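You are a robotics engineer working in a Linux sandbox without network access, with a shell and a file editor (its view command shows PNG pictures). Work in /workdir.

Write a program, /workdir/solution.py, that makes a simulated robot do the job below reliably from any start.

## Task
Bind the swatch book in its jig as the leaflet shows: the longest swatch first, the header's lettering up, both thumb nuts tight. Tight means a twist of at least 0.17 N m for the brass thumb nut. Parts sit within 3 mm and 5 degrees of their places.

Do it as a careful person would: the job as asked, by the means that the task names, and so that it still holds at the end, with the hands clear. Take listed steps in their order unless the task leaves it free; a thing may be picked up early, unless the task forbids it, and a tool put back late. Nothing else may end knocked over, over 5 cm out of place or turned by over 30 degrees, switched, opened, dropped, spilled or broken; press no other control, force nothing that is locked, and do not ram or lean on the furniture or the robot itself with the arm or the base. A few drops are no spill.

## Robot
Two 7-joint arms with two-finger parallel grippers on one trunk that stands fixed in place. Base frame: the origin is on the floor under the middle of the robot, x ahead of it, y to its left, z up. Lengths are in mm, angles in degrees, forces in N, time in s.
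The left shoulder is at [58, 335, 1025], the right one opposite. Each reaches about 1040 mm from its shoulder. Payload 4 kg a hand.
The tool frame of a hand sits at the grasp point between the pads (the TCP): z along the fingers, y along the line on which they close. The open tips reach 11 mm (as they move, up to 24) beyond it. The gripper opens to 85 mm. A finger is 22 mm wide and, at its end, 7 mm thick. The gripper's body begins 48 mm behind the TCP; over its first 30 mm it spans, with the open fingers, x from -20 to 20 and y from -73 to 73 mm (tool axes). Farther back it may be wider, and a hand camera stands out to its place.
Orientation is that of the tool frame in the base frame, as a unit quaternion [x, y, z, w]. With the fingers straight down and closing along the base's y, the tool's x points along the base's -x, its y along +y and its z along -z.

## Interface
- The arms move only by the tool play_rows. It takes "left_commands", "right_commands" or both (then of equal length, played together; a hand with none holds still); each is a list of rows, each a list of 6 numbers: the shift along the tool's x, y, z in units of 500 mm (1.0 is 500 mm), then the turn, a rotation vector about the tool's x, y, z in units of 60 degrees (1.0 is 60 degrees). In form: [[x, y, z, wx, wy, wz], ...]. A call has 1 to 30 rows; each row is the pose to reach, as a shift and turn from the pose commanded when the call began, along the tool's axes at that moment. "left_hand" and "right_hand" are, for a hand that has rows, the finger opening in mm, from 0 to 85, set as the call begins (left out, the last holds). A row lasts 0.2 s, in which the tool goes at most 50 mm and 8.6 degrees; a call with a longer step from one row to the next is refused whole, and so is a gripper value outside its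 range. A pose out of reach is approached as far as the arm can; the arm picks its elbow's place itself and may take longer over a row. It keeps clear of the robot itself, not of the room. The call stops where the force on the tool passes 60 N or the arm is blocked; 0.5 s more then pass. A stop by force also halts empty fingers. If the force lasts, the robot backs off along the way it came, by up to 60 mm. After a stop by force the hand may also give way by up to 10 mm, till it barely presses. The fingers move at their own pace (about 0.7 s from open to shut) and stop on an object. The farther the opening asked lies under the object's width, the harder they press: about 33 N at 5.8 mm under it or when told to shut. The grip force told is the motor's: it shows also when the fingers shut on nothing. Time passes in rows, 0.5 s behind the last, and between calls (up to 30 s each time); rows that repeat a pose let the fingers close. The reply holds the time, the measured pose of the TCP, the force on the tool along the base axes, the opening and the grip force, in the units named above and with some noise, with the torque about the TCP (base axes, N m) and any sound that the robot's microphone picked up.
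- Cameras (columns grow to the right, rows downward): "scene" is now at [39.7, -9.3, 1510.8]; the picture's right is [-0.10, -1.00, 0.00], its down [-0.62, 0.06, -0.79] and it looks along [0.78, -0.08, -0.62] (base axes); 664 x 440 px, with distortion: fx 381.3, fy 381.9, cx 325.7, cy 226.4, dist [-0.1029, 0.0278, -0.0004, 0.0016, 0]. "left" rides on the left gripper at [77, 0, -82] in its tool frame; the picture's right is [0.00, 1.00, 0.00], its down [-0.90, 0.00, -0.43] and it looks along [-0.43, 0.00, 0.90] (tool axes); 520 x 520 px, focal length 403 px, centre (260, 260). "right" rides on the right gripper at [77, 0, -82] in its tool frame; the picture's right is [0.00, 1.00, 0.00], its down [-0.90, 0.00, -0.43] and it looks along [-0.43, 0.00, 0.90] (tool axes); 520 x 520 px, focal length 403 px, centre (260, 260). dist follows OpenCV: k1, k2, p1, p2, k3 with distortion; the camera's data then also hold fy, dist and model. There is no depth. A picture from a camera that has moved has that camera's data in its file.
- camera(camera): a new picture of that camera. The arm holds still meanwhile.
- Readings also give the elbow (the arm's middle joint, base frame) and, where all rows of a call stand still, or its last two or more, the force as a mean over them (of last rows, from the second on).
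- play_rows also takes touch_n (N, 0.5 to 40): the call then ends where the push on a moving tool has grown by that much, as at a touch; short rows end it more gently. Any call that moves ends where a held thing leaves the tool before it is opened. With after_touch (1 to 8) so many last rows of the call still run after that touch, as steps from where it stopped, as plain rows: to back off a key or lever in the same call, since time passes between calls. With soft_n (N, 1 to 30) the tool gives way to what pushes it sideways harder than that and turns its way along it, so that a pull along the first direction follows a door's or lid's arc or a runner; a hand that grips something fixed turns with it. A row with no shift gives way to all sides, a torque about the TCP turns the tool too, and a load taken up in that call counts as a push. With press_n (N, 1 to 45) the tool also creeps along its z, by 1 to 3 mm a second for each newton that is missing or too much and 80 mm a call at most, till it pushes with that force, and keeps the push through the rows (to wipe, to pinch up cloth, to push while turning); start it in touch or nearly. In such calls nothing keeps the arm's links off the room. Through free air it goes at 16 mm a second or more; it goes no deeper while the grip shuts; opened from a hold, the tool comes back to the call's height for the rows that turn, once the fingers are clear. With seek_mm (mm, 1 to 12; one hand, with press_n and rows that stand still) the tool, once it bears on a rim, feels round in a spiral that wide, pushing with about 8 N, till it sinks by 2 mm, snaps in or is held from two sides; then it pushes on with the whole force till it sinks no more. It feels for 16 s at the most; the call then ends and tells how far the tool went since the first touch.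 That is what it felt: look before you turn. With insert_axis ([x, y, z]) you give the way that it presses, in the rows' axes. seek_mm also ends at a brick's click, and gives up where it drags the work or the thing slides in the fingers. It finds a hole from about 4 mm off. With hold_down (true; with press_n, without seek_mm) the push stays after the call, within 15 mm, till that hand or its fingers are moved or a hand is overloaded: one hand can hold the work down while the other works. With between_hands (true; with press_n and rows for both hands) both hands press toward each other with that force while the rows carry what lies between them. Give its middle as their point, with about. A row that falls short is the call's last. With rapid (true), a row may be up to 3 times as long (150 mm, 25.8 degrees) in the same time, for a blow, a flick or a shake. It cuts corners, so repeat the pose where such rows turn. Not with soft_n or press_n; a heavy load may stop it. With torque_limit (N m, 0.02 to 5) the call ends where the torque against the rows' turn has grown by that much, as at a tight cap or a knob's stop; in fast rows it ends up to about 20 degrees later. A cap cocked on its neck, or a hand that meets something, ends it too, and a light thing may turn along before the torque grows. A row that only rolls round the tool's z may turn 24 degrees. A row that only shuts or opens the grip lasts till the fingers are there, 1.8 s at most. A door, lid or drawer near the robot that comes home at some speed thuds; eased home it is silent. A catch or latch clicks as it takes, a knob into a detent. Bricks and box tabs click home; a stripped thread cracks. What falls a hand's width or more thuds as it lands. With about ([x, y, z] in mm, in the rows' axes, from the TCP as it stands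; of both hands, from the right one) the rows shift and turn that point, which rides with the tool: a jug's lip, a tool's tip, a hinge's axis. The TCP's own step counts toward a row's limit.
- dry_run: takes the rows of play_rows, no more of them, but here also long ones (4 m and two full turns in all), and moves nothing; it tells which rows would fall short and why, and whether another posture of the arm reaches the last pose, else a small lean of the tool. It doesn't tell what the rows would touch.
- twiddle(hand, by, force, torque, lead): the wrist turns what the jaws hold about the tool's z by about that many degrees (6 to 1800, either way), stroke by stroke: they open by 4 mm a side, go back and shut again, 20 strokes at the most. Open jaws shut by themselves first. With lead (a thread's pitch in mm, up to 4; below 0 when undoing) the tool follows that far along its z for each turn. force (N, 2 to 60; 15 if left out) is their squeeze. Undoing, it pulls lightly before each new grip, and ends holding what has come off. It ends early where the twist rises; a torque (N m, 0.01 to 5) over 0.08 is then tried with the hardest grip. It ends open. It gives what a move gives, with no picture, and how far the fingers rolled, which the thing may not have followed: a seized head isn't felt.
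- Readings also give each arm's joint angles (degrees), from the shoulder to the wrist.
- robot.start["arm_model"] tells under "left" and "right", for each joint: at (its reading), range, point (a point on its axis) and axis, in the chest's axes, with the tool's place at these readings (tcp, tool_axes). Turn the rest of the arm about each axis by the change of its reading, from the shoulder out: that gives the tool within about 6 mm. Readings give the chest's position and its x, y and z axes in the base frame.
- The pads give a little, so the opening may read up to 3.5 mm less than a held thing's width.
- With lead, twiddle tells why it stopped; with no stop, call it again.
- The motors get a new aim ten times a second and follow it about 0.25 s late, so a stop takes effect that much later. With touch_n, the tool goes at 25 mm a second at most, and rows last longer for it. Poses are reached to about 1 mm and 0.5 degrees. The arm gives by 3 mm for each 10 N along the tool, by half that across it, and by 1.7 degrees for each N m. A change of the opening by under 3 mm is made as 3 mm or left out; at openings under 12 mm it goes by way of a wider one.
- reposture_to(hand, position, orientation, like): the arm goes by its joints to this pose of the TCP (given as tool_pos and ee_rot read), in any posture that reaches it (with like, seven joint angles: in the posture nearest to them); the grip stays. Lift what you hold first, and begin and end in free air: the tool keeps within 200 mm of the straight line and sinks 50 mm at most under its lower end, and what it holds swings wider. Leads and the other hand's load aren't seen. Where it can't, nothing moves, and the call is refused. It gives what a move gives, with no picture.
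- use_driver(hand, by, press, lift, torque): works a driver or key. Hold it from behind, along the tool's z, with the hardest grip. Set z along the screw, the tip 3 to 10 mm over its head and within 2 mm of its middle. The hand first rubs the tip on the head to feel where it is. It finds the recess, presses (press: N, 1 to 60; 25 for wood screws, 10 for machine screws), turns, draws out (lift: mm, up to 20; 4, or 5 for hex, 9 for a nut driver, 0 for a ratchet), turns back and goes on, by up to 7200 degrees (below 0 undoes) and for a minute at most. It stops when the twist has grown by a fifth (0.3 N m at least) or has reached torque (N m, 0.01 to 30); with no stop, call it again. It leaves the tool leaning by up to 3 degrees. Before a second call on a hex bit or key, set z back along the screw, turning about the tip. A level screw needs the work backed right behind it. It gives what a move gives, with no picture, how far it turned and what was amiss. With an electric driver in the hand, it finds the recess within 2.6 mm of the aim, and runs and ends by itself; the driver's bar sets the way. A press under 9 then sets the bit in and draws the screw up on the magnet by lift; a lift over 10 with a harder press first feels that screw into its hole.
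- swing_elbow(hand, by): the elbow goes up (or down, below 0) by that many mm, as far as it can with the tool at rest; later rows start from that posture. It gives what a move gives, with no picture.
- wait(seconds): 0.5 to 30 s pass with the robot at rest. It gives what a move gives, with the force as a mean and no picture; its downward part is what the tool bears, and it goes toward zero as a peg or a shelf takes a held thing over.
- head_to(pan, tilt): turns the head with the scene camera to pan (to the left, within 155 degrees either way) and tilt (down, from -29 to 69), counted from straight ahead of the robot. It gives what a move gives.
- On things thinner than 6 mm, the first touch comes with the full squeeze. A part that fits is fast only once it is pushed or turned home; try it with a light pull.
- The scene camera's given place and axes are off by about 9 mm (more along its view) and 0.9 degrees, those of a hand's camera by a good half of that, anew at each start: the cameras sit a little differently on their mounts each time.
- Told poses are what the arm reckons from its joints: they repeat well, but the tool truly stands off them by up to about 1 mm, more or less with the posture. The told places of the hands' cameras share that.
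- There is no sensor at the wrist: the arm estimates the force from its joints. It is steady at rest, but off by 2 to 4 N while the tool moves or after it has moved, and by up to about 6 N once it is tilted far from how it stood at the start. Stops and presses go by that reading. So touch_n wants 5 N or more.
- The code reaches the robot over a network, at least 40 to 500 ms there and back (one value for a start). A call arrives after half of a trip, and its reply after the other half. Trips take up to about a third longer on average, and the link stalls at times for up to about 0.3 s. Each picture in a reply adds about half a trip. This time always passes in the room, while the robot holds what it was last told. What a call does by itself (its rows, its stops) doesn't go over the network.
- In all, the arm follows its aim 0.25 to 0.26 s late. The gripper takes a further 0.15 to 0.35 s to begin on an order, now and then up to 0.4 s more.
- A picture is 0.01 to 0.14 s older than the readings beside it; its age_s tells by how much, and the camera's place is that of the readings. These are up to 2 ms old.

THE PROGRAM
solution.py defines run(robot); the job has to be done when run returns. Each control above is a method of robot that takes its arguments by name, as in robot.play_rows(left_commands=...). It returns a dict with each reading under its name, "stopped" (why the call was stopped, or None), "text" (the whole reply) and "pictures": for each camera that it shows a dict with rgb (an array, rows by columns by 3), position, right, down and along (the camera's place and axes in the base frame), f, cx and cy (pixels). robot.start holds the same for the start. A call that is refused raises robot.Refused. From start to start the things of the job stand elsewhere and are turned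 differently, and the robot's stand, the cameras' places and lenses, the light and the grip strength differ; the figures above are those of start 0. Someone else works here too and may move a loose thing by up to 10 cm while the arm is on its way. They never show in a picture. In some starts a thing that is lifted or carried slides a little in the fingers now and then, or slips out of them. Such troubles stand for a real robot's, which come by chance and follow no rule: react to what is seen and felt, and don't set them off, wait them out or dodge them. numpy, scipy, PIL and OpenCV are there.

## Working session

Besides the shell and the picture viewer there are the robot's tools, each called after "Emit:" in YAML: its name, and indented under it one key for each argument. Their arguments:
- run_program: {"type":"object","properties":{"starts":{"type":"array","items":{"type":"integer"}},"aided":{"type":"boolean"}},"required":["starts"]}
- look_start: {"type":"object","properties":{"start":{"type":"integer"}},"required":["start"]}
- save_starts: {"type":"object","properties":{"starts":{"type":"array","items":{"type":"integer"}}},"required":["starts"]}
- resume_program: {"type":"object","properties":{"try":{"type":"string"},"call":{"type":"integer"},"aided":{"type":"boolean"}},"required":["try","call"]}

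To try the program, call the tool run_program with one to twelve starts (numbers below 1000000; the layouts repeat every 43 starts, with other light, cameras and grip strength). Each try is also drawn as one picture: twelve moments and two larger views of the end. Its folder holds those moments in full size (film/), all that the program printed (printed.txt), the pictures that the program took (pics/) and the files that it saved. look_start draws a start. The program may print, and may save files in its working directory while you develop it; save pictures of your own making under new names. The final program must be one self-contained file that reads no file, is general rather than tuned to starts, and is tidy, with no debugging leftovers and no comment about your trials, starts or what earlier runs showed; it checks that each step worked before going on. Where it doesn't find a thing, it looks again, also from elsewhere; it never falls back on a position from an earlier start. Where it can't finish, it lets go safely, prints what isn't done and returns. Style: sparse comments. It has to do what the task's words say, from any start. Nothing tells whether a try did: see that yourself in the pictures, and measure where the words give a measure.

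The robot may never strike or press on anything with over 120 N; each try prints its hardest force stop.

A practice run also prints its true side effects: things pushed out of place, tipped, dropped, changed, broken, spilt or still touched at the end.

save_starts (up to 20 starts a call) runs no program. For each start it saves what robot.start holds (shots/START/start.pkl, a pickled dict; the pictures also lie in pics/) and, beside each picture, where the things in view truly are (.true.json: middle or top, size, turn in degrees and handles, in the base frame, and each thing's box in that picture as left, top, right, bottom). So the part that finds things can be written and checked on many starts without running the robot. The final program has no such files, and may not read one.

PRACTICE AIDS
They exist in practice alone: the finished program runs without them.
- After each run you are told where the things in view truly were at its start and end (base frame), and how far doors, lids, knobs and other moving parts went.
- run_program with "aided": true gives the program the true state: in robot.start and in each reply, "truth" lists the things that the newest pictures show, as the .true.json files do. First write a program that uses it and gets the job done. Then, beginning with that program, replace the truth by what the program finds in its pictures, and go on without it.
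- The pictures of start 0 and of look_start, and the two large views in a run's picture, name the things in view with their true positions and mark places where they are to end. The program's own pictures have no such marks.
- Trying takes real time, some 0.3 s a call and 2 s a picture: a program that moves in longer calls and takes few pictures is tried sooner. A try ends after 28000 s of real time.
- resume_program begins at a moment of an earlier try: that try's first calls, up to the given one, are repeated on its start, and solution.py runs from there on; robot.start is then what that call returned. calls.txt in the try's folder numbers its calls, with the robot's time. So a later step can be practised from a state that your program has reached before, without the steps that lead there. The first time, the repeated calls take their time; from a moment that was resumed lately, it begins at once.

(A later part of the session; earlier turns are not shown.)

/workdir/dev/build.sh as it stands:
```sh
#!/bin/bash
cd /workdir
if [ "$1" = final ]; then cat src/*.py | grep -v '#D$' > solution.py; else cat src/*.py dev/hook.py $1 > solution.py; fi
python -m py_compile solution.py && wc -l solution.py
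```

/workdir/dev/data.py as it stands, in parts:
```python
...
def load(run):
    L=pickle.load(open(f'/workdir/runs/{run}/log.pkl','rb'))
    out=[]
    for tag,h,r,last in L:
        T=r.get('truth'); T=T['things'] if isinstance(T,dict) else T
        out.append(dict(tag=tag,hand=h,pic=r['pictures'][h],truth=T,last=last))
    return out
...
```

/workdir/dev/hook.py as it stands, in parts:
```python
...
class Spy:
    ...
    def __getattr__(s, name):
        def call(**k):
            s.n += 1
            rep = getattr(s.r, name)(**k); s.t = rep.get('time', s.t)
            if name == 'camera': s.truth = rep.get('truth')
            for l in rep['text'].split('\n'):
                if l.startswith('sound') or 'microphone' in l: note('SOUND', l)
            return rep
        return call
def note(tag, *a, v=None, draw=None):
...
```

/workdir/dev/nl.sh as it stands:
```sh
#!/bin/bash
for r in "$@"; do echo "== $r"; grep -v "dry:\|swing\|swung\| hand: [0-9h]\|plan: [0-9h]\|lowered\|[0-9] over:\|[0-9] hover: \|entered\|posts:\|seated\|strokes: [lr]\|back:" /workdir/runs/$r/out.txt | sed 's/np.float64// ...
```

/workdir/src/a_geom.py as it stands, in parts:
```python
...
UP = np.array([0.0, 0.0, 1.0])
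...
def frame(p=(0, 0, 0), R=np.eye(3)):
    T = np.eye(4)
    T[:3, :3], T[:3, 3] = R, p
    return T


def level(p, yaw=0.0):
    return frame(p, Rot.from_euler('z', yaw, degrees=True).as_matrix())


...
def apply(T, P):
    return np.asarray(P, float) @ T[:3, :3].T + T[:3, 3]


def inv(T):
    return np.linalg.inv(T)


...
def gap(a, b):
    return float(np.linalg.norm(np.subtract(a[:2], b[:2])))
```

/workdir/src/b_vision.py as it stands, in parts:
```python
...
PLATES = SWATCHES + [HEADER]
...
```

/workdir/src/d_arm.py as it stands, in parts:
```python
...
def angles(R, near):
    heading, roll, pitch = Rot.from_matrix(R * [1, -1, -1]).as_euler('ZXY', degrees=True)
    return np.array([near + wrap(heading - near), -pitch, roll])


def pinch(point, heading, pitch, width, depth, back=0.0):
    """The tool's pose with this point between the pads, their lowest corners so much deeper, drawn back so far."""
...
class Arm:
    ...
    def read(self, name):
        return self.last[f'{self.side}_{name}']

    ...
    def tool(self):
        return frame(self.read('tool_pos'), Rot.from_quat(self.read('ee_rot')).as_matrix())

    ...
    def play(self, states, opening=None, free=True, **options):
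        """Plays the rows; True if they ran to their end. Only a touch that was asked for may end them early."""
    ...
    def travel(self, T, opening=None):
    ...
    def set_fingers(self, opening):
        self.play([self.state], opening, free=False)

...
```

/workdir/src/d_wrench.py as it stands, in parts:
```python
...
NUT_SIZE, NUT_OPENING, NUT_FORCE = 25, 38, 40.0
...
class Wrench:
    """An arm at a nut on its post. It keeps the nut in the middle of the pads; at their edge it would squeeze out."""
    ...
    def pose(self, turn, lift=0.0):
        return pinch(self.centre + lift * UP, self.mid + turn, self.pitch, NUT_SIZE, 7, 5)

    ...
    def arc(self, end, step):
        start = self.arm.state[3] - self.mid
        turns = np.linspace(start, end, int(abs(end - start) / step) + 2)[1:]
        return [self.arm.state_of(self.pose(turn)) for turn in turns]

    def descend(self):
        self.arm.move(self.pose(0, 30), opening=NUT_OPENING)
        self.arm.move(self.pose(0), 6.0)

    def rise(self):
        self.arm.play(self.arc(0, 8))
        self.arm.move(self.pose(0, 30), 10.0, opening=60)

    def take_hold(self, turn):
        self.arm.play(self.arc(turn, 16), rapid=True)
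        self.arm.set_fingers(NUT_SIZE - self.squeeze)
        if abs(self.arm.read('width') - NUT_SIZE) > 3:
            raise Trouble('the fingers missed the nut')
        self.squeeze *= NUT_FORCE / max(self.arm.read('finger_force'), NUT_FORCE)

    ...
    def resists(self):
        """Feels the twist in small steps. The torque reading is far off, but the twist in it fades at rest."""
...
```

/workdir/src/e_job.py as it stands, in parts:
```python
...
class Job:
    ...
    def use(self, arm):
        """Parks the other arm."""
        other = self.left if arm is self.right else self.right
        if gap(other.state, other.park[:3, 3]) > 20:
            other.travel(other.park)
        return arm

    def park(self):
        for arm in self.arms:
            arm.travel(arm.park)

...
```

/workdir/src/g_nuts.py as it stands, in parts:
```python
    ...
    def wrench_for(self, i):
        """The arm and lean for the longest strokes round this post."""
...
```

```bash
cd /workdir; grep -n -A14 "strokes: " runs/043_start22/out.txt | sed 's/np.float64//g; s/  */ /g' | cut -c1-200 | head -50; awk '$1>=250 && $1<=400' runs/043_start22/calls.txt | awk '{printf "%s:%s%s ", $1,$2,substr($4,1,1)}'; cat dev/nl.sh
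```

```text
86:241 t430 strokes: left 15 70
87-247 t444 nut on post: [ 1.09 -1.27 48.53] 0.94 0.89 [v39]
88-346 t707 twist: 6.62 24.80 0.42 44.10
89-394 t850 twist: 6.19 24.80 0.12 39.10
90-399 t856 nut on post: [-0.84 -2.08 42.93] 0.92 0.87 [v40]
91-399 t856 slide: [-1.03 0.99]
92-409 t871 nut on post: [-0.4 -0.86 42.57] 0.90 0.84 [v41]
93-409 t871 swing: left 69.99 121.34 [44.8, 70.1, 78.6, 64.8, -76.0, 76.6, 36.0]
94-410 t875 swung: [364.1, 184.9, 1277.1] [26.5, 52.9, 21.3, 63.9, -22.2, 51.7, 13.5] [ 0.56 -0.31 -0.63 0.04 0.12 -0.02] head pan, tilt: [4.3, 49.2]
95-416 t889 nut: (([ 529.86, -167.86, 753.35]), (86.1086028397357)) 0.54 [v42]
96-419 t897 dry: every row is in reach
97-419 t897 stand up: left [ 516.8 -168.3 766.41 1.96 60. 0. ] [477.35 -26.35 765.35 -40.49 -25. 0. ] 38
98-421 t905 swing: left 33.70 46.26 [89.9, 44.1, 52.6, 107.0, 10.0, 19.4, -70.0]
99-422 t908 swung: [146.1, 97.9, 1365.0] [71.1, 35.7, 21.8, 106.4, 55.9, 30.6, -109.9] [ 0.02 -0.86 -0.6 -0.01 -0.01 0.03] head pan, tilt: [4.3, 49.2]
100-424 t911 nut hover: [ 1.62 -0.68 0.15] 0.48 [v43]
--
118:484 t1022 strokes: left 15 70
119-484 t1022 swing: right 26.44 21.91 [16.1, 56.1, -30.3, 71.6, 52.9, 27.9, -37.3]
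120-485 t1024 swung: [366.7, -197.0, 1280.2] [24.4, 52.9, -12.5, 72.0, 24.7, 21.6, -18.5] [ 0.45 0.03 -0.08 0. 0.01 0.05] head pan, tilt: [4.3, 49.2]
121-491 t1039 nut on post: [-0.11 -1.25 47.29] 0.94 0.88 [v51]
122-590 t1305 twist: 5.71 24.80 0.21 28.20
123-652 t1516 twist: 5.71 24.50 0.20 28.00
124-657 t1522 nut on post: [-1.01 -1.91 41.72] 0.92 0.85 [v52]
125-657 t1522 slide: [0.05 1.78]
126-667 t1537 nut on post: [ 0.36 -1.48 41.54] 0.87 0.81 [v53]
127-667 t1537 swing: left 69.63 111.09 [46.7, 70.7, 77.3, 59.3, -75.2, 76.8, 32.7]
128-668 t1541 swung: [362.0, 157.1, 1261.1] [30.8, 55.5, 23.0, 58.4, -23.8, 54.8, 13.1] [-0.12 0.05 -0.25 -0.02 0.11 -0.03] head pan, tilt: [4.3, 49.2]
250:450.5p 251:452.2p 252:456.7p 253:458.2p 254:461.8p 255:463.3p 256:467.8p 257:469.4p 258:473.2p 259:474.9p 260:479.4p 261:480.9p 262:484.7p 263:486.4p 264:490.9p 265:492.4p 266:496.3p 267:498.1p 268:502.7p 269:504.2p 270:508.1p 271:509.8p 272:514.3p 273:516.0p 274:520.5p 275:523.0p 276:527.6p 277:529.1p 278:533.5p 279:535.3p 280:539.9p 281:541.5p 282:545.1p 283:546.6p 284:551.1p 285:552.6p 286:556.5p 287:558.2p 288:562.8p 289:564.3p 290:567.9p 291:569.5p 292:574.1p 293:575.6p 294:579.4p 295:581.1p 296:585.7p 297:587.2p 298:591.0p 299:592.4p 300:596.9p 301:598.4p 302:602.1p 303:604.4p 304:609.0p 305:610.5p 306:614.1p 307:616.5p 308:621.0p 309:622.5p 310:626.2p 311:628.4p 312:630.9p 313:632.4p 314:633.8p 315:636.0p 316:638.6p 317:639.8p 318:643.1w 319:644.3p 320:647.7w 321:648.8p 322:652.2w 323:653.2p 324:656.6w 325:657.8p 326:661.2w 327:662.4p 328:665.9w 329:667.0p 330:670.4w 331:671.5p 332:675.0w 333:676.1p 334:679.5w 335:680.5p 336:683.9w 337:685.1p 338:688.5w 339:689.6p 340:693.0w 341:694.1p 342:697.5w 343:698.7p 344:702.1w 345:703.3p 346:706.8w 347:708.3p 348:710.5p 349:712.8p 350:719.6p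 351:726.5p 352:733.4p 353:739.9p 354:742.1p 355:744.2p 356:745.8p 357:752.6p 358:759.6p 359:766.6p 360:773.1p 361:774.6p 362:776.9p 363:778.5p 364:781.1p 365:782.2p 366:785.6w 367:786.8p 368:790.2w 369:791.3p 370:794.7w 371:795.8p 372:799.3w 373:800.4p 374:803.8w 375:804.9p 376:808.3w 377:809.4p 378:812.9w 379:814.0p 380:817.5w 381:818.7p 382:822.1w 383:823.2p 384:826.6w 385:827.6p 386:831.0w 387:832.1p 388:835.5w 389:836.7p 390:840.2w 391:841.3p 392:844.8w 393:846.0p 394:849.5w 395:851.1p 396:852.9p 397:854.6p 398:856.0w 399:856.4c 400:858.5p #!/bin/bash
for r in "$@"; do echo "== $r"; grep -v "dry:\|swing\|swung\| hand: [0-9h]\|plan: [0-9h]\|lowered\|[0-9] over:\|[0-9] hover: \|entered\|posts:\|seated\|strokes: [lr]\|back:" /workdir/runs/$r/out.txt | sed 's/np.float64//g; s/survey: .*{/survey {/; s/  */ /g' | cut -c1-${W:-130}; done
```

```bash
cd /workdir; grep -h "SOUND" runs/*/out.txt | cut -c1-120 | sort | uniq -c | head; python - <<'E'
import pickle
d=pickle.load(open('/workdir/shots/1/start.pkl','rb')); print(d['text'][:1500])
E
grep -il "crack\|thud\|click" runs/*/*.txt | head; cat dev/x_slide.py | head -20
```

```text
time: 0.0
left_tool_pos: [431.1, 159.2, 1060.6]
left_ee_rot: [0.003, 1.0, 0.0, -0.002]
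left_contact_force: [0.0, 0.0, 0.0]
left_moment: [0.01, 0.0, -0.01]
left_width: 85.3
left_finger_force: 0.1
left_joint angles: [-4.8, 18.2, -40.3, 86.6, 11.7, 79.7, 144.0]
left_elbow: [186.0, 347.1, 1425.9]
right_tool_pos: [473.9, -266.4, 1067.9]
right_ee_rot: [0.0, 1.0, 0.001, 0.0]
right_contact_force: [0.0, 0.0, 0.0]
right_moment: [0.01, 0.0, 0.0]
right_width: 85.3
right_finger_force: 0.1
right_joint angles: [-36.5, 34.3, -79.4, 83.3, 33.6, 89.6, 139.0]
right_elbow: [240.0, -477.0, 1375.9]
chest position: [-0.0, 0.1, 1025.0]
chest axes: [[1.0, -0.0002, 0.0], [0.0002, 1.0, 0.0], [0.0, 0.0, 1.0]]
head pan, tilt: [-7.2, 50.1]
def _run(robot):
    st=dict(robot.start); st['pictures']={s:robot.camera(camera=s)['pictures'][s] for s in ('left','right')}; robot.start=st
    job=Job(robot); arm=job.left; arm.floor=852; arm.calibrate()
    arm.ground=pickle.load(open('/workdir/runs/028_start8/v66.pkl','rb'))['ground']
    job.stack=list(PLATES); job.book=job.origin=level([779.7,96.5,759.6],90); job.capped=[0,1]
    w=job.wrenches[1]=job.wrench_for(1); w.to_go=0; w.twists=[.2]
    arm.move(w.pose(0,30),opening=60)
    job.check_nut(1,1); job.check_nut(1,1)
```

```bash
cd /workdir; python - <<'E'
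s=open('dev/hook.py').read()
s=s.replace("""                if l.startswith('sound') or 'microphone' in l: note('SOUND', l)
""","""                if name not in ('dry_run',) and not l.startswith(('time:', 'left_', 'right_', 'chest ', 'head pan', 'stopped in')) and l not in s.log:
                    s.log.append(l); note('SOUND', name, l[:200])
            for key in rep:
                if key not in s.start and key not in s.log: s.log.append(key); note('SOUND key', key, str(rep[key])[:100])
""")
open('dev/hook.py','w').write(s)
E
cat > dev/x_strip.py <<'E'
def _run(robot):
    st=dict(robot.start); st['pictures']={s:robot.camera(camera=s)['pictures'][s] for s in ('left','right')}; robot.start=st
    side=min(('left','right'),key=lambda s:st[s+'_tool_pos'][2])
    arm=Arm(robot,side); here=arm.state.copy()
    c=apply(arm.tool@inv(pinch(0*UP,here[3],15,NUT_SIZE,7,5)@frame()),[0,0,0])
    w=Wrench(arm,c,15,70); w.to_go=0; w.squeeze=6.62
    note('set',c,w.mid,here)
    def yaw():
        robot.camera(camera=side); t=min([(gap(t['centre'],c),t['yaw'],t['centre']) for t in robot.truth if 'brass' in t['name']]); return t[1:]
    arm.set_fingers(NUT_OPENING); note('yaw',yaw())
    for k in range(9):
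        w.squeeze=12 if k>=2 else 6.62
        w.take_hold(30); F=arm.read('finger_force')
        o=[]
        for end in (0,-30):
            arm.play(w.arc(end,0.51),free=False); o.append(yaw()[0])
        arm.set_fingers(NUT_OPENING); note('slow',k,F,o,yaw())
        if k in (1,4,8):
            w.squeeze=12; w.resists(); note('yaw',yaw())
    w.rise()
E
dev/build.sh dev/x_strip.py; python - <<'E'
import pickle
for k in (39,40,41):
    d=pickle.load(open(f'/workdir/runs/043_start22/v{k}.pkl','rb')); print([(t['centre'],t['yaw']) for t in d['truth'] if 'nut' in t['name']])
E
```

```text
1719 solution.py
[([731.0, 97.0, 788.0], -90.0), ([731.0, 126.0, 806.0], -25.0), ([534.0, -168.0, 752.0], 92.0)]
[([730.0, 95.0, 788.0], -91.0), ([731.0, 124.0, 800.0], -100.0), ([534.0, -168.0, 752.0], 92.0)]
[([730.0, 95.0, 788.0], -90.0), ([730.0, 124.0, 800.0], -100.0), ([534.0, -168.0, 752.0], 92.0)]
```

Emit:
resume_program:
  try: "043_start22"
  call: 346
  aided: true

```text
start 22: the program ran to its end; ended at 1261 s after 201 calls; force stops 0; side effects: none; picture: runs/044_start22/film.png
truly, at the start (base frame, mm): blue linen swatch middle [700.0, 295.0, 763.0], turned -180.0 degrees; cream linen swatch middle [700.0, -165.0, 763.0], turned -180.0 degrees; red linen swatch middle [700.0, 205.0, 763.0], turned -180.0 degrees; yellow linen swatch middle [700.0, -255.0, 763.0], turned -180.0 degrees; walnut header middle [620.0, 70.0, 764.0], turned -90.0 degrees; brass thumb nut middle [575.0, 179.0, 759.0], turned -40.0 degrees; brass thumb nut middle [534.0, -168.0, 752.0], turned 92.0 degrees; binding jig middle [700.0, 20.0, 750.0], turned -90.0 degrees; swatch book back middle [730.0, 20.0, 778.0], turned -90.0 degrees
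truly, at the end (base frame, mm): blue linen swatch middle [729.0, 29.0, 763.0], turned -91.0 degrees; cream linen swatch middle [730.0, 45.0, 769.0], turned -91.0 degrees; red linen swatch middle [730.0, 63.0, 775.0], turned -91.0 degrees; yellow linen swatch middle [730.0, 80.0, 781.0], turned -91.0 degrees; walnut header middle [731.0, 95.0, 788.0], turned -91.0 degrees; brass thumb nut middle [731.0, 124.0, 800.0], turned -126.0 degrees; brass thumb nut middle [534.0, -168.0, 752.0], turned 92.0 degrees; swatch book back middle [730.0, 19.0, 778.0], turned -91.0 degrees; binding jig middle [700.0, 20.0, 750.0], turned -90.0 degrees; tape measure middle [921.0, 295.0, 773.0], turned -106.0 degrees; swatch book leaflet middle [996.0, 11.0, 873.0], turned -91.0 degrees; pliers middle [1058.0, 382.0, 748.0], turned -21.0 degrees
truly, parts that move: yellow air stapler magazine slide slides from 0 (shut) to 110 (open) mm: 0 at the start, 0 to 0 on the way, 0 at the end
```

```bash
cd /workdir; sed 's/np.float64//g; s/  */ /g' runs/044_start22/out.txt | cut -c1-220
```

```text
1 t0 SOUND: camera taken
2 t0 set: [730.62 125.58 800.11] -16.95 [727.4 129. 819.2 -46.97 15.14 0.06]
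3 t710 SOUND: play_rows left joints allow a turn about the tool's z of: [110.0, -240.0]
3 t710 SOUND key: left joints allow a turn about the tool's z of [110.0, -240.0]
4 t710 yaw: (-48.0, [731.0, 124.0, 800.0])
5 t712 SOUND: play_rows left joints allow a turn about the tool's z of: [180.0, -170.0]
7 t722 SOUND: play_rows left joints allow a turn about the tool's z of: [160.0, -190.0]
8 t728 SOUND: play_rows left joints allow a turn about the tool's z of: [140.0, -210.0]
10 t736 SOUND: play_rows left joints allow a turn about the tool's z of: [120.0, -230.0]
14 t745 slow: 0 43.10 [-52.0, -55.0] (-55.0, [731.0, 125.0, 800.0])
24 t780 slow: 1 43.80 [-59.0, -61.0] (-61.0, [731.0, 125.0, 800.0])
28 t788 SOUND: play_rows left joints allow a turn about the tool's z of: [220.0, -190.0]
30 t793 SOUND: play_rows left joints allow a turn about the tool's z of: [150.0, -200.0]
38 t811 SOUND: play_rows left joints allow a turn about the tool's z of: [200.0, -210.0]
40 t816 SOUND: play_rows left joints allow a turn about the tool's z of: [130.0, -220.0]
44 t825 SOUND: play_rows left joints allow a turn about the tool's z of: [190.0, -220.0]
52 t843 SOUND: play_rows left joints allow a turn about the tool's z of: [110.0, -230.0]
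57 t856 twist: 10.62 24.80 0.33 45.00
59 t857 yaw: (-66.0, [731.0, 124.0, 800.0])
69 t892 slow: 2 45.00 [-89.0, -118.0] (-119.0, [731.0, 124.0, 800.0])
79 t929 slow: 3 44.70 [-123.0, -123.0] (-123.0, [731.0, 124.0, 800.0])
80 t932 SOUND: play_rows left joints allow a turn about the tool's z of: [230.0, -170.0]
86 t961 SOUND: play_rows left joints allow a turn about the tool's z of: [100.0, -240.0]
89 t963 slow: 4 44.90 [-123.0, -124.0] (-124.0, [731.0, 124.0, 800.0])
92 t970 SOUND: play_rows left joints allow a turn about the tool's z of: [150.0, -190.0]
97 t980 SOUND: play_rows left joints allow a turn about the tool's z of: [140.0, -200.0]
103 t994 SOUND: play_rows left joints allow a turn about the tool's z of: [130.0, -210.0]
109 t1008 SOUND: play_rows left joints allow a turn about the tool's z of: [120.0, -220.0]
122 t1040 twist: 10.76 24.50 0.18 44.90
124 t1042 yaw: (-124.0, [731.0, 123.0, 800.0])
125 t1045 SOUND: play_rows left joints allow a turn about the tool's z of: [170.0, -170.0]
134 t1076 slow: 5 44.50 [-124.0, -124.0] (-124.0, [731.0, 124.0, 800.0])
144 t1111 slow: 6 44.60 [-125.0, -125.0] (-125.0, [731.0, 125.0, 800.0])
154 t1145 slow: 7 44.70 [-125.0, -125.0] (-125.0, [731.0, 125.0, 800.0])
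164 t1180 slow: 8 45.10 [-125.0, -126.0] (-126.0, [731.0, 125.0, 800.0])
197 t1256 twist: 10.62 24.50 0.26 44.50
199 t1257 yaw: (-126.0, [731.0, 124.0, 800.0])
```

```bash
cd /workdir; grep -n " 85[5-9]\.[0-9] s\| 86[0-3]\.[0-9] s" runs/044_start22/calls.txt; head -3 runs/044_start22/calls.txt
python - <<'E'
s=open('dev/hook.py').read()
s=s.replace("'stopped in'))","'stopped in', 'left joints', 'right joints', 'taken'))").replace("if key not in s.start and","if key not in s.start and 'joints allow' not in key and")
open('dev/hook.py','w').write(s)
E
cat > dev/x_jump.py <<'E'
def _run(robot):
    st=dict(robot.start); st.update(robot.wait(seconds=0.5)); st['pictures']={s:robot.camera(camera=s)['pictures'][s] for s in ('left','right')}; robot.start=st
    side='left'
    arm=Arm(robot,side); c=np.array([730.62,125.58,800.11])
    w=Wrench(arm,c,15,70); w.to_go=0; w.squeeze=12
    def yaw():
        robot.camera(camera=side); t=min([(gap(t['centre'],c),t['yaw'],t['centre']) for t in robot.truth if 'brass' in t['name']]); return t[1]
    note('yaw',yaw())
    for k in range(3):
        w.take_hold(30); note('hold',arm.read('finger_force'),arm.read('width'),arm.read('moment'))
        for end in range(24,-31,-6):
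            arm.play(w.arc(end,0.51),free=False); note('step',end,yaw(),arm.read('moment'),arm.read('contact_force'),arm.read('width'),arm.read('finger_force'),round(angles(arm.tool[:3,:3],0)[0]-arm.state[3],2))
        arm.set_fingers(NUT_OPENING); note('open',yaw(),arm.read('moment'))
    w.rise()
E
dev/build.sh dev/x_jump.py
```

```text
403:403 855.8 s wait
404:404 857.4 s play_rows
405:405 857.7 s camera
406:406 860.1 s play_rows
407:407 861.8 s play_rows
1 2.7 s swing_elbow
2 6.0 s play_rows
3 9.3 s play_rows
1713 solution.py
```

Emit:
resume_program:
  try: "044_start22"
  call: 405
  aided: true

```text
start 22: the program ran to its end; ended at 1003 s after 78 calls; force stops 0; side effects: none; picture: runs/045_start22/film.png
truly, at the start (base frame, mm): blue linen swatch middle [700.0, 295.0, 763.0], turned -180.0 degrees; cream linen swatch middle [700.0, -165.0, 763.0], turned -180.0 degrees; red linen swatch middle [700.0, 205.0, 763.0], turned -180.0 degrees; yellow linen swatch middle [700.0, -255.0, 763.0], turned -180.0 degrees; walnut header middle [620.0, 70.0, 764.0], turned -90.0 degrees; brass thumb nut middle [575.0, 179.0, 759.0], turned -40.0 degrees; brass thumb nut middle [534.0, -168.0, 752.0], turned 92.0 degrees; binding jig middle [700.0, 20.0, 750.0], turned -90.0 degrees; swatch book back middle [730.0, 20.0, 778.0], turned -90.0 degrees
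truly, at the end (base frame, mm): blue linen swatch middle [729.0, 29.0, 763.0], turned -91.0 degrees; cream linen swatch middle [730.0, 46.0, 769.0], turned -91.0 degrees; red linen swatch middle [730.0, 63.0, 775.0], turned -91.0 degrees; yellow linen swatch middle [730.0, 81.0, 781.0], turned -91.0 degrees; walnut header middle [731.0, 96.0, 788.0], turned -91.0 degrees; brass thumb nut middle [731.0, 125.0, 800.0], turned -96.0 degrees; brass thumb nut middle [534.0, -168.0, 752.0], turned 92.0 degrees; swatch book back middle [730.0, 20.0, 778.0], turned -91.0 degrees; binding jig middle [700.0, 20.0, 750.0], turned -90.0 degrees; tape measure middle [921.0, 295.0, 773.0], turned -106.0 degrees; swatch book leaflet middle [996.0, 11.0, 873.0], turned -91.0 degrees; pliers middle [1058.0, 382.0, 748.0], turned -21.0 degrees
```

```bash
cd /workdir; sed 's/np.float64//g; s/  */ /g' runs/045_start22/out.txt | cut -c1-160
```

```text
1 t859 SOUND key: left_mean force [-2.21, 0.16, -2.83]
1 t859 SOUND key: right_mean force [-1.09, -1.89, 0.31]
4 t859 yaw: -66.00
6 t865 hold: 44.20 24.50 [0.06, -0.25, -0.01]
8 t869 step: 24 -67.00 [-0.54, -0.36, 0.18] [-0.9, 2.1, -1.4] 24.80 44.70 0.70
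10 t873 step: 18 -68.00 [-0.07, -0.27, 0.14] [-0.7, 1.3, -1.8] 24.80 44.70 0.78
12 t877 step: 12 -69.00 [-0.22, -0.24, 0.08] [-1.4, 3.2, -1.6] 24.80 44.70 0.57
14 t880 step: 6 -69.00 [-0.27, -0.22, 0.29] [-1.0, 0.6, -0.1] 24.80 44.80 0.76
16 t884 step: 0 -70.00 [0.01, -0.29, 0.33] [-0.7, 3.0, -0.9] 24.80 45.30 0.96
18 t888 step: -6 -71.00 [-0.22, -0.65, 0.35] [-3.2, 0.8, -1.4] 24.80 44.70 0.74
20 t892 step: -12 -72.00 [-0.32, -0.3, 0.2] [-1.3, 3.8, -0.8] 24.80 45.20 0.83
22 t896 step: -18 -72.00 [-0.4, -0.27, 0.1] [-1.3, 1.8, -0.3] 24.80 44.80 0.48
24 t900 step: -24 -78.00 [-0.31, -0.39, 0.14] [-2.6, 3.4, -1.3] 24.80 45.00 0.37
26 t904 step: -30 -80.00 [-0.35, -0.52, 0.24] [-2.7, 0.9, 0.0] 24.50 44.90 0.50
28 t906 open: -80.00 [-0.36, -0.5, 0.03]
30 t911 hold: 41.30 24.80 [-0.39, -0.33, -0.13]
32 t915 step: 24 -80.00 [-0.28, -0.11, 0.1] [-0.5, 0.5, -1.6] 24.80 42.00 0.46
34 t919 step: 18 -80.00 [-0.38, -0.43, -0.15] [-1.9, 1.9, -1.0] 24.80 40.60 0.47
36 t923 step: 12 -81.00 [-0.12, -0.26, 0.11] [-0.3, 0.0, -0.6] 24.80 40.40 0.46
38 t927 step: 6 -81.00 [-0.48, -0.25, 0.17] [-1.3, 3.8, -2.1] 24.80 39.90 0.55
40 t931 step: 0 -81.00 [-0.31, -0.04, 0.07] [0.1, 1.4, -1.0] 24.80 40.40 0.60
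42 t935 step: -6 -81.00 [-0.56, -0.2, 0.15] [-0.3, 2.9, -1.5] 24.80 40.30 0.40
44 t938 step: -12 -82.00 [-0.43, -0.21, 0.27] [-1.1, 2.3, -1.2] 24.80 40.50 0.82
46 t942 step: -18 -83.00 [-0.33, -0.21, 0.19] [0.0, 2.6, -0.8] 24.80 41.60 0.71
48 t947 step: -24 -83.00 [-0.5, -0.14, 0.17] [-0.9, 1.9, -2.1] 24.80 41.40 0.35
50 t950 step: -30 -83.00 [-0.15, -0.3, 0.17] [-1.8, 0.6, 0.3] 24.80 41.60 0.50
52 t953 open: -83.00 [-0.16, -0.31, -0.04]
54 t957 hold: 40.60 24.80 [-0.3, -0.42, -0.22]
56 t960 step: 24 -83.00 [-0.19, -0.36, 0.23] [-2.8, 0.9, -0.7] 24.80 41.20 0.32
58 t964 step: 18 -84.00 [-0.46, -0.38, -0.08] [-1.9, 2.6, -0.9] 24.80 41.40 0.23
60 t968 step: 12 -84.00 [-0.31, -0.35, 0.12] [-1.6, 2.4, -1.5] 24.50 40.20 0.45
62 t972 step: 6 -84.00 [-0.44, -0.03, 0.21] [-0.3, 3.1, 0.2] 24.80 39.20 0.55
64 t976 step: 0 -84.00 [-0.3, -0.03, 0.15] [-0.1, 1.6, -0.8] 24.80 39.60 0.47
66 t980 step: -6 -84.00 [-0.2, -0.29, 0.18] [-0.8, 0.9, -0.7] 24.80 39.40 0.27
68 t984 step: -12 -85.00 [-0.24, -0.36, 0.23] [-1.0, 1.0, -1.4] 24.50 39.70 0.34
70 t988 step: -18 -85.00 [-0.39, -0.16, 0.39] [-1.2, 2.4, -1.8] 24.80 40.50 0.67
72 t992 step: -24 -90.00 [-0.44, -0.15, -0.06] [-0.3, 2.3, -1.3] 24.80 40.90 0.25
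74 t996 step: -30 -96.00 [-0.38, -0.53, 0.07] [-3.0, 1.8, -2.3] 24.80 40.80 -0.03
76 t998 open: -96.00 [-0.33, -0.55, -0.01]
```

```bash
cd /workdir; tail -8 runs/043_start29/calls.txt; tail -3 runs/043_start24/calls.txt; grep "strokes" runs/043_start29/out.txt runs/043_start24/out.txt
cat > dev/x_again.py <<'E'
def _run(robot):
    st=dict(robot.start); st.update(robot.wait(seconds=0.5)); st['pictures']={s:robot.camera(camera=s)['pictures'][s] for s in ('left','right')}; robot.start=st
    job=Job(robot)
    for a in job.arms: a.floor=852
    job.park(); robot.head_to(pan=0,tilt=45); robot.camera(camera='scene')
    nuts=sorted((t['centre'] for t in robot.truth if 'brass' in t['name']),key=lambda c:-c[1]); note('nuts',nuts)
    job.stack=list(PLATES); job.capped=[0,1]; job.book=level([*np.mean(nuts,0)[:2],760],90)
    for i in (0,1):
        w=job.wrench_for(i); w.to_go=0; arm=w.arm; c=w.seat
        def yaw():
            robot.camera(camera=arm.side); t=min([(gap(t['centre'],c),t['yaw'],t['centre']) for t in robot.truth if 'brass' in t['name']]); return t[1]
        job.use(arm).travel(w.pose(0,30),60); note('nut',i,yaw()); w.descend()
        for sign in (1,-1):
            w.take_hold(30*sign); o=[]; m0=arm.read('moment')[2]
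            for end in range(24,-31,-6):
                arm.play(w.arc(end*sign,1.01),free=False); o.append((int(yaw()),arm.read('moment')[2]))
            arm.set_fingers(NUT_OPENING); note('turn',sign,m0,o,yaw(),arm.read('moment')[2])
        w.rise()
E
dev/build.sh dev/x_again.py
```

```text
734 1436.6 s play_rows
735 1437.7 s wait
736 1437.8 s camera
737 1440.2 s swing_elbow
738 1444.0 s play_rows
739 1447.0 s play_rows
740 1448.0 s play_rows
741 1449.5 s swing_elbow
677 1227.4 s swing_elbow
678 1229.8 s play_rows
679 1232.3 s play_rows
runs/043_start29/out.txt:276 t388 strokes: left 20 60
runs/043_start29/out.txt:523 t933 strokes: left 20 50
runs/043_start24/out.txt:286 t394 strokes: right 15 70
runs/043_start24/out.txt:510 t853 strokes: right 15 70
1717 solution.py
```

Emit:
resume_program:
  try: "043_start29"
  call: 741
  aided: true

```text
start 29: the program ran to its end; ended at 1571 s after 117 calls; force stops 0; side effects: none; picture: runs/046_start29/film.png
truly, at the start (base frame, mm): blue linen swatch middle [750.0, 245.0, 763.0], turned -180.0 degrees; cream linen swatch middle [750.0, -215.0, 763.0], turned -180.0 degrees; red linen swatch middle [750.0, 155.0, 763.0], turned -180.0 degrees; yellow linen swatch middle [750.0, -305.0, 763.0], turned -180.0 degrees; walnut header middle [670.0, 20.0, 764.0], turned -90.0 degrees; brass thumb nut middle [648.0, -288.0, 759.0], turned -168.0 degrees; brass thumb nut middle [675.0, -362.0, 759.0], turned 88.0 degrees
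truly, at the end (base frame, mm): blue linen swatch middle [779.0, -22.0, 763.0], turned -89.0 degrees; cream linen swatch middle [779.0, -4.0, 769.0], turned -89.0 degrees; red linen swatch middle [779.0, 14.0, 775.0], turned -89.0 degrees; yellow linen swatch middle [779.0, 31.0, 781.0], turned -89.0 degrees; walnut header middle [778.0, 46.0, 788.0], turned -89.0 degrees; brass thumb nut middle [778.0, 74.0, 800.0], turned -166.0 degrees; brass thumb nut middle [779.0, 17.0, 800.0], turned 52.0 degrees; swatch book back middle [780.0, -31.0, 778.0], turned -89.0 degrees; binding jig middle [750.0, -30.0, 750.0], turned -90.0 degrees; swatch book leaflet middle [1031.0, -28.0, 873.0], turned -90.0 degrees; staple strip middle [1040.0, -296.0, 749.0], turned -91.0 degrees; staple box middle [1039.0, -322.0, 754.0], turned -93.0 degrees; staple strip middle [1043.0, -322.0, 749.0], turned -94.0 degrees
truly, parts that move: yellow air stapler magazine slide slides from 0 (shut) to 110 (open) mm: 0 at the start, 0 to 0 on the way, 0 at the end
```

Emit:
resume_program:
  try: "043_start24"
  call: 679
  aided: true

```text
start 24: the program ran to its end; ended at 1350 s after 117 calls; force stops 0; side effects: none; picture: runs/047_start24/film.png
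truly, at the start (base frame, mm): blue linen swatch middle [700.0, 95.0, 763.0], turned 180.0 degrees; cream linen swatch middle [700.0, -365.0, 763.0], turned 180.0 degrees; red linen swatch middle [700.0, 5.0, 763.0], turned 180.0 degrees; yellow linen swatch middle [700.0, -455.0, 763.0], turned 180.0 degrees; walnut header middle [620.0, -130.0, 764.0], turned -90.0 degrees; brass thumb nut middle [661.0, -225.0, 759.0], turned -56.0 degrees; brass thumb nut middle [614.0, -53.0, 759.0], turned -1.0 degrees; binding jig middle [700.0, -180.0, 750.0], turned -90.0 degrees; swatch book back middle [730.0, -180.0, 778.0], turned -90.0 degrees
truly, at the end (base frame, mm): blue linen swatch middle [729.0, -171.0, 763.0], turned -90.0 degrees; cream linen swatch middle [730.0, -154.0, 769.0], turned -89.0 degrees; red linen swatch middle [729.0, -135.0, 775.0], turned -89.0 degrees; yellow linen swatch middle [728.0, -119.0, 781.0], turned -90.0 degrees; walnut header middle [729.0, -103.0, 788.0], turned -89.0 degrees; brass thumb nut middle [729.0, -76.0, 800.0], turned -113.0 degrees; brass thumb nut middle [729.0, -133.0, 800.0], turned -57.0 degrees; swatch book back middle [730.0, -181.0, 778.0], turned -89.0 degrees; binding jig middle [700.0, -180.0, 750.0], turned -90.0 degrees; swatch book leaflet middle [1009.0, -207.0, 873.0], turned -87.0 degrees; loose thread middle [565.0, 628.0, 741.0]; tape measure middle [916.0, 84.0, 773.0], turned -107.0 degrees; loose thread middle [567.0, 524.0, 741.0]; yellow air stapler magazine slide middle [365.0, 718.0, 762.0], slid to 0.0 (shut 0.0, open 110.0); yellow air stapler trigger middle [414.0, 764.0, 762.0], turned to -0.0 degrees (shut 0.0, open 14.0); yellow air stapler middle [383.0, 781.0, 762.0], turned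 -82.0 degrees
truly, parts that move: yellow air stapler magazine slide slides from 0 (shut) to 110 (open) mm: 0 at the start, 0 to 0 on the way, 0 at the end; yellow air stapler trigger turns from 0 (shut) to 14 (open) degrees: -0 at the start, -0 to -0 on the way, -0 at the end
```

```bash
cd /workdir; cat runs/046_start29/out.txt runs/047_start24/out.txt | grep -v "swing\|swung\|mean force" | sed 's/np.float64//g; s/  */ /g' | cut -c1-260
```

```text
2 t1451 SOUND key: taken 
7 t1454 nuts: [[781.0, 74.0, 800.0], [780.0, 17.0, 800.0]]
10 t1462 nut: 0 -170.00
36 t1488 turn: 1 0.30 [(-170, 0.32), (-170, 0.24), (-171, 0.1), (-171, 0.11), (-171, -0.07), (-171, 0.16), (-171, 0.24), (-172, 0.2), (-172, -0.2), (-172, -0.09)] -172.00 -0.24
60 t1513 turn: -1 -0.26 [(-170, -0.21), (-170, -0.26), (-169, -0.15), (-169, -0.21), (-169, -0.19), (-168, -0.17), (-168, -0.12), (-167, -0.06), (-167, -0.22), (-166, -0.11)] -166.00 0.16
65 t1520 nut: 1 49.00
91 t1546 turn: 1 0.16 [(49, 0.08), (49, 0.15), (48, -0.03), (48, 0.0), (48, 0.16), (48, -0.03), (47, 0.02), (47, 0.07), (47, 0.0), (47, 0.11)] 47.00 -0.02
115 t1568 turn: -1 0.02 [(48, -0.22), (49, -0.3), (49, -0.12), (50, -0.1), (50, -0.25), (51, -0.35), (51, 0.1), (51, -0.15), (52, -0.06), (52, -0.01)] 52.00 0.00
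2 t1233 SOUND key: taken 
7 t1237 nuts: [[731.0, -75.0, 800.0], [730.0, -132.0, 800.0]]
10 t1243 nut: 0 -117.00
36 t1269 turn: 1 -0.06 [(-117, 0.36), (-118, 0.41), (-118, 0.33), (-119, 0.43), (-119, 0.53), (-120, 0.24), (-120, 0.26), (-120, 0.16), (-121, 0.32), (-121, 0.31)] -121.00 0.02
60 t1292 turn: -1 0.03 [(-120, 0.03), (-119, -0.31), (-118, -0.15), (-117, -0.18), (-116, -0.18), (-116, -0.08), (-115, -0.17), (-114, -0.09), (-113, -0.25), (-113, -0.05)] -113.00 0.02
65 t1298 nut: 1 -61.00
91 t1324 turn: 1 -0.06 [(-62, 0.32), (-63, 0.33), (-63, 0.18), (-63, 0.24), (-64, 0.3), (-64, 0.53), (-64, 0.51), (-65, 0.39), (-65, 0.32), (-66, 0.34)] -66.00 0.03
115 t1347 turn: -1 0.06 [(-64, -0.17), (-63, -0.26), (-62, -0.16), (-62, -0.06), (-61, -0.12), (-60, -0.31), (-59, -0.29), (-58, 0.08), (-58, -0.06), (-57, -0.11)] -57.00 0.06
```

```bash
cd /workdir; grep -H "speed" runs/03[0-7]*/out.txt | sed 's/np.float64//g; s/  */ /g' | cut -c1-190; grep -l twiddle runs/*/calls.txt | head -20; grep -h -i "twiddle\|twist" runs/00*/printed.txt runs/01*/out.txt runs/02*/out.txt 2>/dev/null | cut -c1-200 | head -30
```

```text
runs/036_start45/out.txt:27 t883 speed: 2.50 9.00 [117.0, 112.0, 108.0] 22.80 [680.0, -83.0, 800.0]
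runs/036_start45/out.txt:53 t959 speed: 5 7.00 [108.0, 106.0, 105.0, 103.0, 101.0] 22.50 [680.0, -83.0, 800.0]
runs/036_start45/out.txt:95 t1058 speed: 10 5.00 [101.0, 101.0, 100.0, 99.0, 99.0, 98.0, 98.0, 97.0, 96.0] 23.00 [681.0, -83.0, 800.0]
runs/036_start45/out.txt:177 t1207 speed: 20 4.00 [96.0, 96.0, 96.0, 96.0, 95.0, 95.0, 95.0, 95.0, 94.0, 94.0, 94.0, 94.0, 93.0, 93.0, 93.0, 93.0, 92.0] 22.30 [680.0, -83.0, 800.0]
runs/036_start45/out.txt:203 t1284 speed: 5 3.00 [92.0, 92.0, 91.0, 90.0, 89.0] 22.90 [680.0, -83.0, 800.0]
runs/036_start45/out.txt:221 t1351 speed: 2.50 2.00 [89.0, 88.0, 87.0] 23.40 [680.0, -83.0, 800.0]
runs/036_start45/out.txt:263 t1450 speed: 10 3.00 [87.0, 86.0, 86.0, 86.0, 85.0, 85.0, 85.0, 84.0, 84.0] 22.90 [680.0, -83.0, 800.0]
runs/005_start1/calls.txt
runs/009_start12/calls.txt
runs/009_start13/calls.txt
runs/009_start2/calls.txt
runs/009_start9/calls.txt
runs/010_start4/calls.txt
runs/011_start0/calls.txt
runs/011_start11/calls.txt
runs/011_start12/calls.txt
runs/011_start16/calls.txt
runs/011_start5/calls.txt
runs/011_start7/calls.txt
runs/013_start1/calls.txt
runs/013_start18/calls.txt
runs/013_start3/calls.txt
runs/016_start18/calls.txt
runs/016_start3/calls.txt
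runs/016_start45/calls.txt
runs/017_start45/calls.txt
runs/018_start45/calls.txt
256 t397 twiddle: [727.2   26.4  821.9  -39.26   4.26   1.03] ['time: 396.9', 'fingers rolled: 15.0', 'strokes: 1']
277 t444 twiddle: [727.    27.3  822.   -39.52   4.04   0.96] ['time: 443.6', 'fingers rolled: 15.0', 'strokes: 1']
294 t479 twiddle: [725.9   28.1  821.1  -39.53   3.86   0.78] ['time: 478.9', 'fingers rolled: 15.0', 'strokes: 1']
311 t516 twiddle: [726.9   27.9  821.6  -39.53   3.72   0.85] ['time: 516.2', 'fingers rolled: 15.0', 'strokes: 1']
328 t558 twiddle: [726.2   28.1  821.7  -28.01   3.97   0.16] ['time: 558.0', 'fingers rolled: 1.0', 'strokes: 2', 'stopped: the twist at the wrist rose to the torque asked for']
410 t732 twiddle: [727.8  -32.7  821.5    9.22   3.76   0.96] ['time: 731.6', 'fingers rolled: 15.0', 'strokes: 1']
427 t767 twiddle: [727.   -34.   821.6    9.07   1.64   0.44] ['time: 766.8', 'fingers rolled: 15.0', 'strokes: 1']
444 t804 twiddle: [726.3  -34.7  820.9    9.07   1.65   0.56] ['time: 803.8', 'fingers rolled: 15.0', 'strokes: 1']
461 t842 twiddle: [726.2  -34.4  821.7    8.96   2.11   0.52] ['time: 842.5', 'fingers rolled: 15.0', 'strokes: 1']
478 t885 twiddle: [725.9  -33.9  821.    19.92   2.11   0.09] ['time: 885.4', 'fingers rolled: 1.0', 'strokes: 2', 'stopped: the twist at the wrist rose to the torque asked for']
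371 t679 twiddle: [778.2   73.7  820.2  -24.48   7.46   0.8 ] ['time: 679.3', 'fingers rolled: 2.0', 'strokes: 2', 'stopped: the twist at the wrist rose to the torque asked for']
528 t1028 twiddle: [778.7   16.7  820.3  -30.17  11.9    1.31] ['time: 1028.4', 'fingers rolled: 5.0', 'strokes: 2', 'stopped: the twist at the wrist rose to the torque asked for']
321 t538 twiddle: [682.   -26.7  821.4   11.02   0.1   -0.13] ['time: 538.3', 'fingers rolled: 15.0', 'strokes: 1']
342 t593 twiddle: [681.3  -25.4  821.7   24.01   0.14   0.09] ['time: 593.2', 'fingers rolled: 0.0', 'strokes: 2', 'stopped: the twist at the wrist rose to the torque asked for']
475 t860 twiddle: [680.8  -82.7  821.2   19.23   0.06   0.34] ['time: 860.5', 'fingers rolled: 1.0', 'strokes: 2', 'stopped: the twist at the wrist rose to the torque asked for']
301 t483 twiddle: [680.5  -74.2  820.9   12.52  -0.1    0.13] ['time: 482.6', 'fingers rolled: 2.0', 'strokes: 2', 'stopped: the twist at the wrist rose to the torque asked for']
424 t741 twiddle: [ 679.7  -130.5   820.9    12.06   -0.33    0.15] ['time: 741.3', 'fingers rolled: 1.0', 'strokes: 2', 'stopped: the twist at the wrist rose to the torque asked for']
439 t757 twiddle: [682.2  -25.4  821.2   10.78  -0.1    0.12] ['time: 756.7', 'fingers rolled: 15.0', 'strokes: 1']
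460 t817 twiddle: [682.1  -25.2  821.3   17.83  -0.15  -0.21] ['time: 816.8', 'fingers rolled: 6.0', 'strokes: 2', 'stopped: the twist at the wrist rose to the torque asked for']
581 t1092 twiddle: [681.7  -83.1  821.3    6.42  -0.1    0.24] ['time: 1091.8', 'fingers rolled: 15.0', 'strokes: 1']
602 t1149 twiddle: [683.1  -81.8  821.2    7.     0.12   0.11] ['time: 1149.1', 'fingers rolled: 15.0', 'strokes: 2']
623 t1207 twiddle: [682.6  -81.4  821.2   19.23  -0.23   0.04] ['time: 1207.2', 'fingers rolled: 1.0', 'strokes: 2', 'stopped: the twist at the wrist rose to the torque asked for']
323 t524 twiddle: [776.8   25.8  821.4  -37.72  11.71   3.04] ['time: 524.1', 'fingers rolled: 15.0', 'strokes: 1']
344 t573 twiddle: [776.3   25.8  820.9  -25.39  11.77   0.53] ['time: 573.1', 'fingers rolled: 1.0', 'strokes: 2', 'stopped: the twist at the wrist rose to the torque asked for']
527 t933 twiddle: [777.5  -34.9  820.7   18.48  12.44   0.65] ['time: 932.8', 'fingers rolled: 1.0', 'strokes: 2', 'stopped: the twist at the wrist rose to the torque asked for']
377 t577 twiddle: [728.6  -25.   821.5   18.2    3.9    0.42] ['time: 577.2', 'fingers rolled: 1.0', 'strokes: 2', 'stopped: the twist at the wrist rose to the torque asked for']
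584 t955 twiddle: [733.2  -83.4  821.4    6.42   0.01   0.11] ['time: 955.3', 'fingers rolled: 6.0', 'strokes: 2', 'stopped: the twist at the wrist rose to the torque asked for']
128 t496 twist: [0 0] [0.9, 0.8, 0.8] [0.8, -0.7, 6.1] hold [0.32 0.24 2.54]
143 t516 twist: [0.7 0. ] [0.9, 0.9, 0.9] [-0.1, -2.8, 6.0] hold [ 0.57 -0.12  1.71]
158 t537 twist: [-0.7  0. ] [4.3, 3.5, 5.7] [2.2, -1.2, -0.4] hold [0.3  0.11 1.14]
```

```bash
cd /workdir; dev/build.sh final; grep -n "note(\|truth\|pickle\|open(" solution.py; md5sum solution.py; cp solution.py dev/final_a.py
```

```text
1631 solution.py
c1be5bc4f2fac3845f04f30482dd2342  solution.py
```

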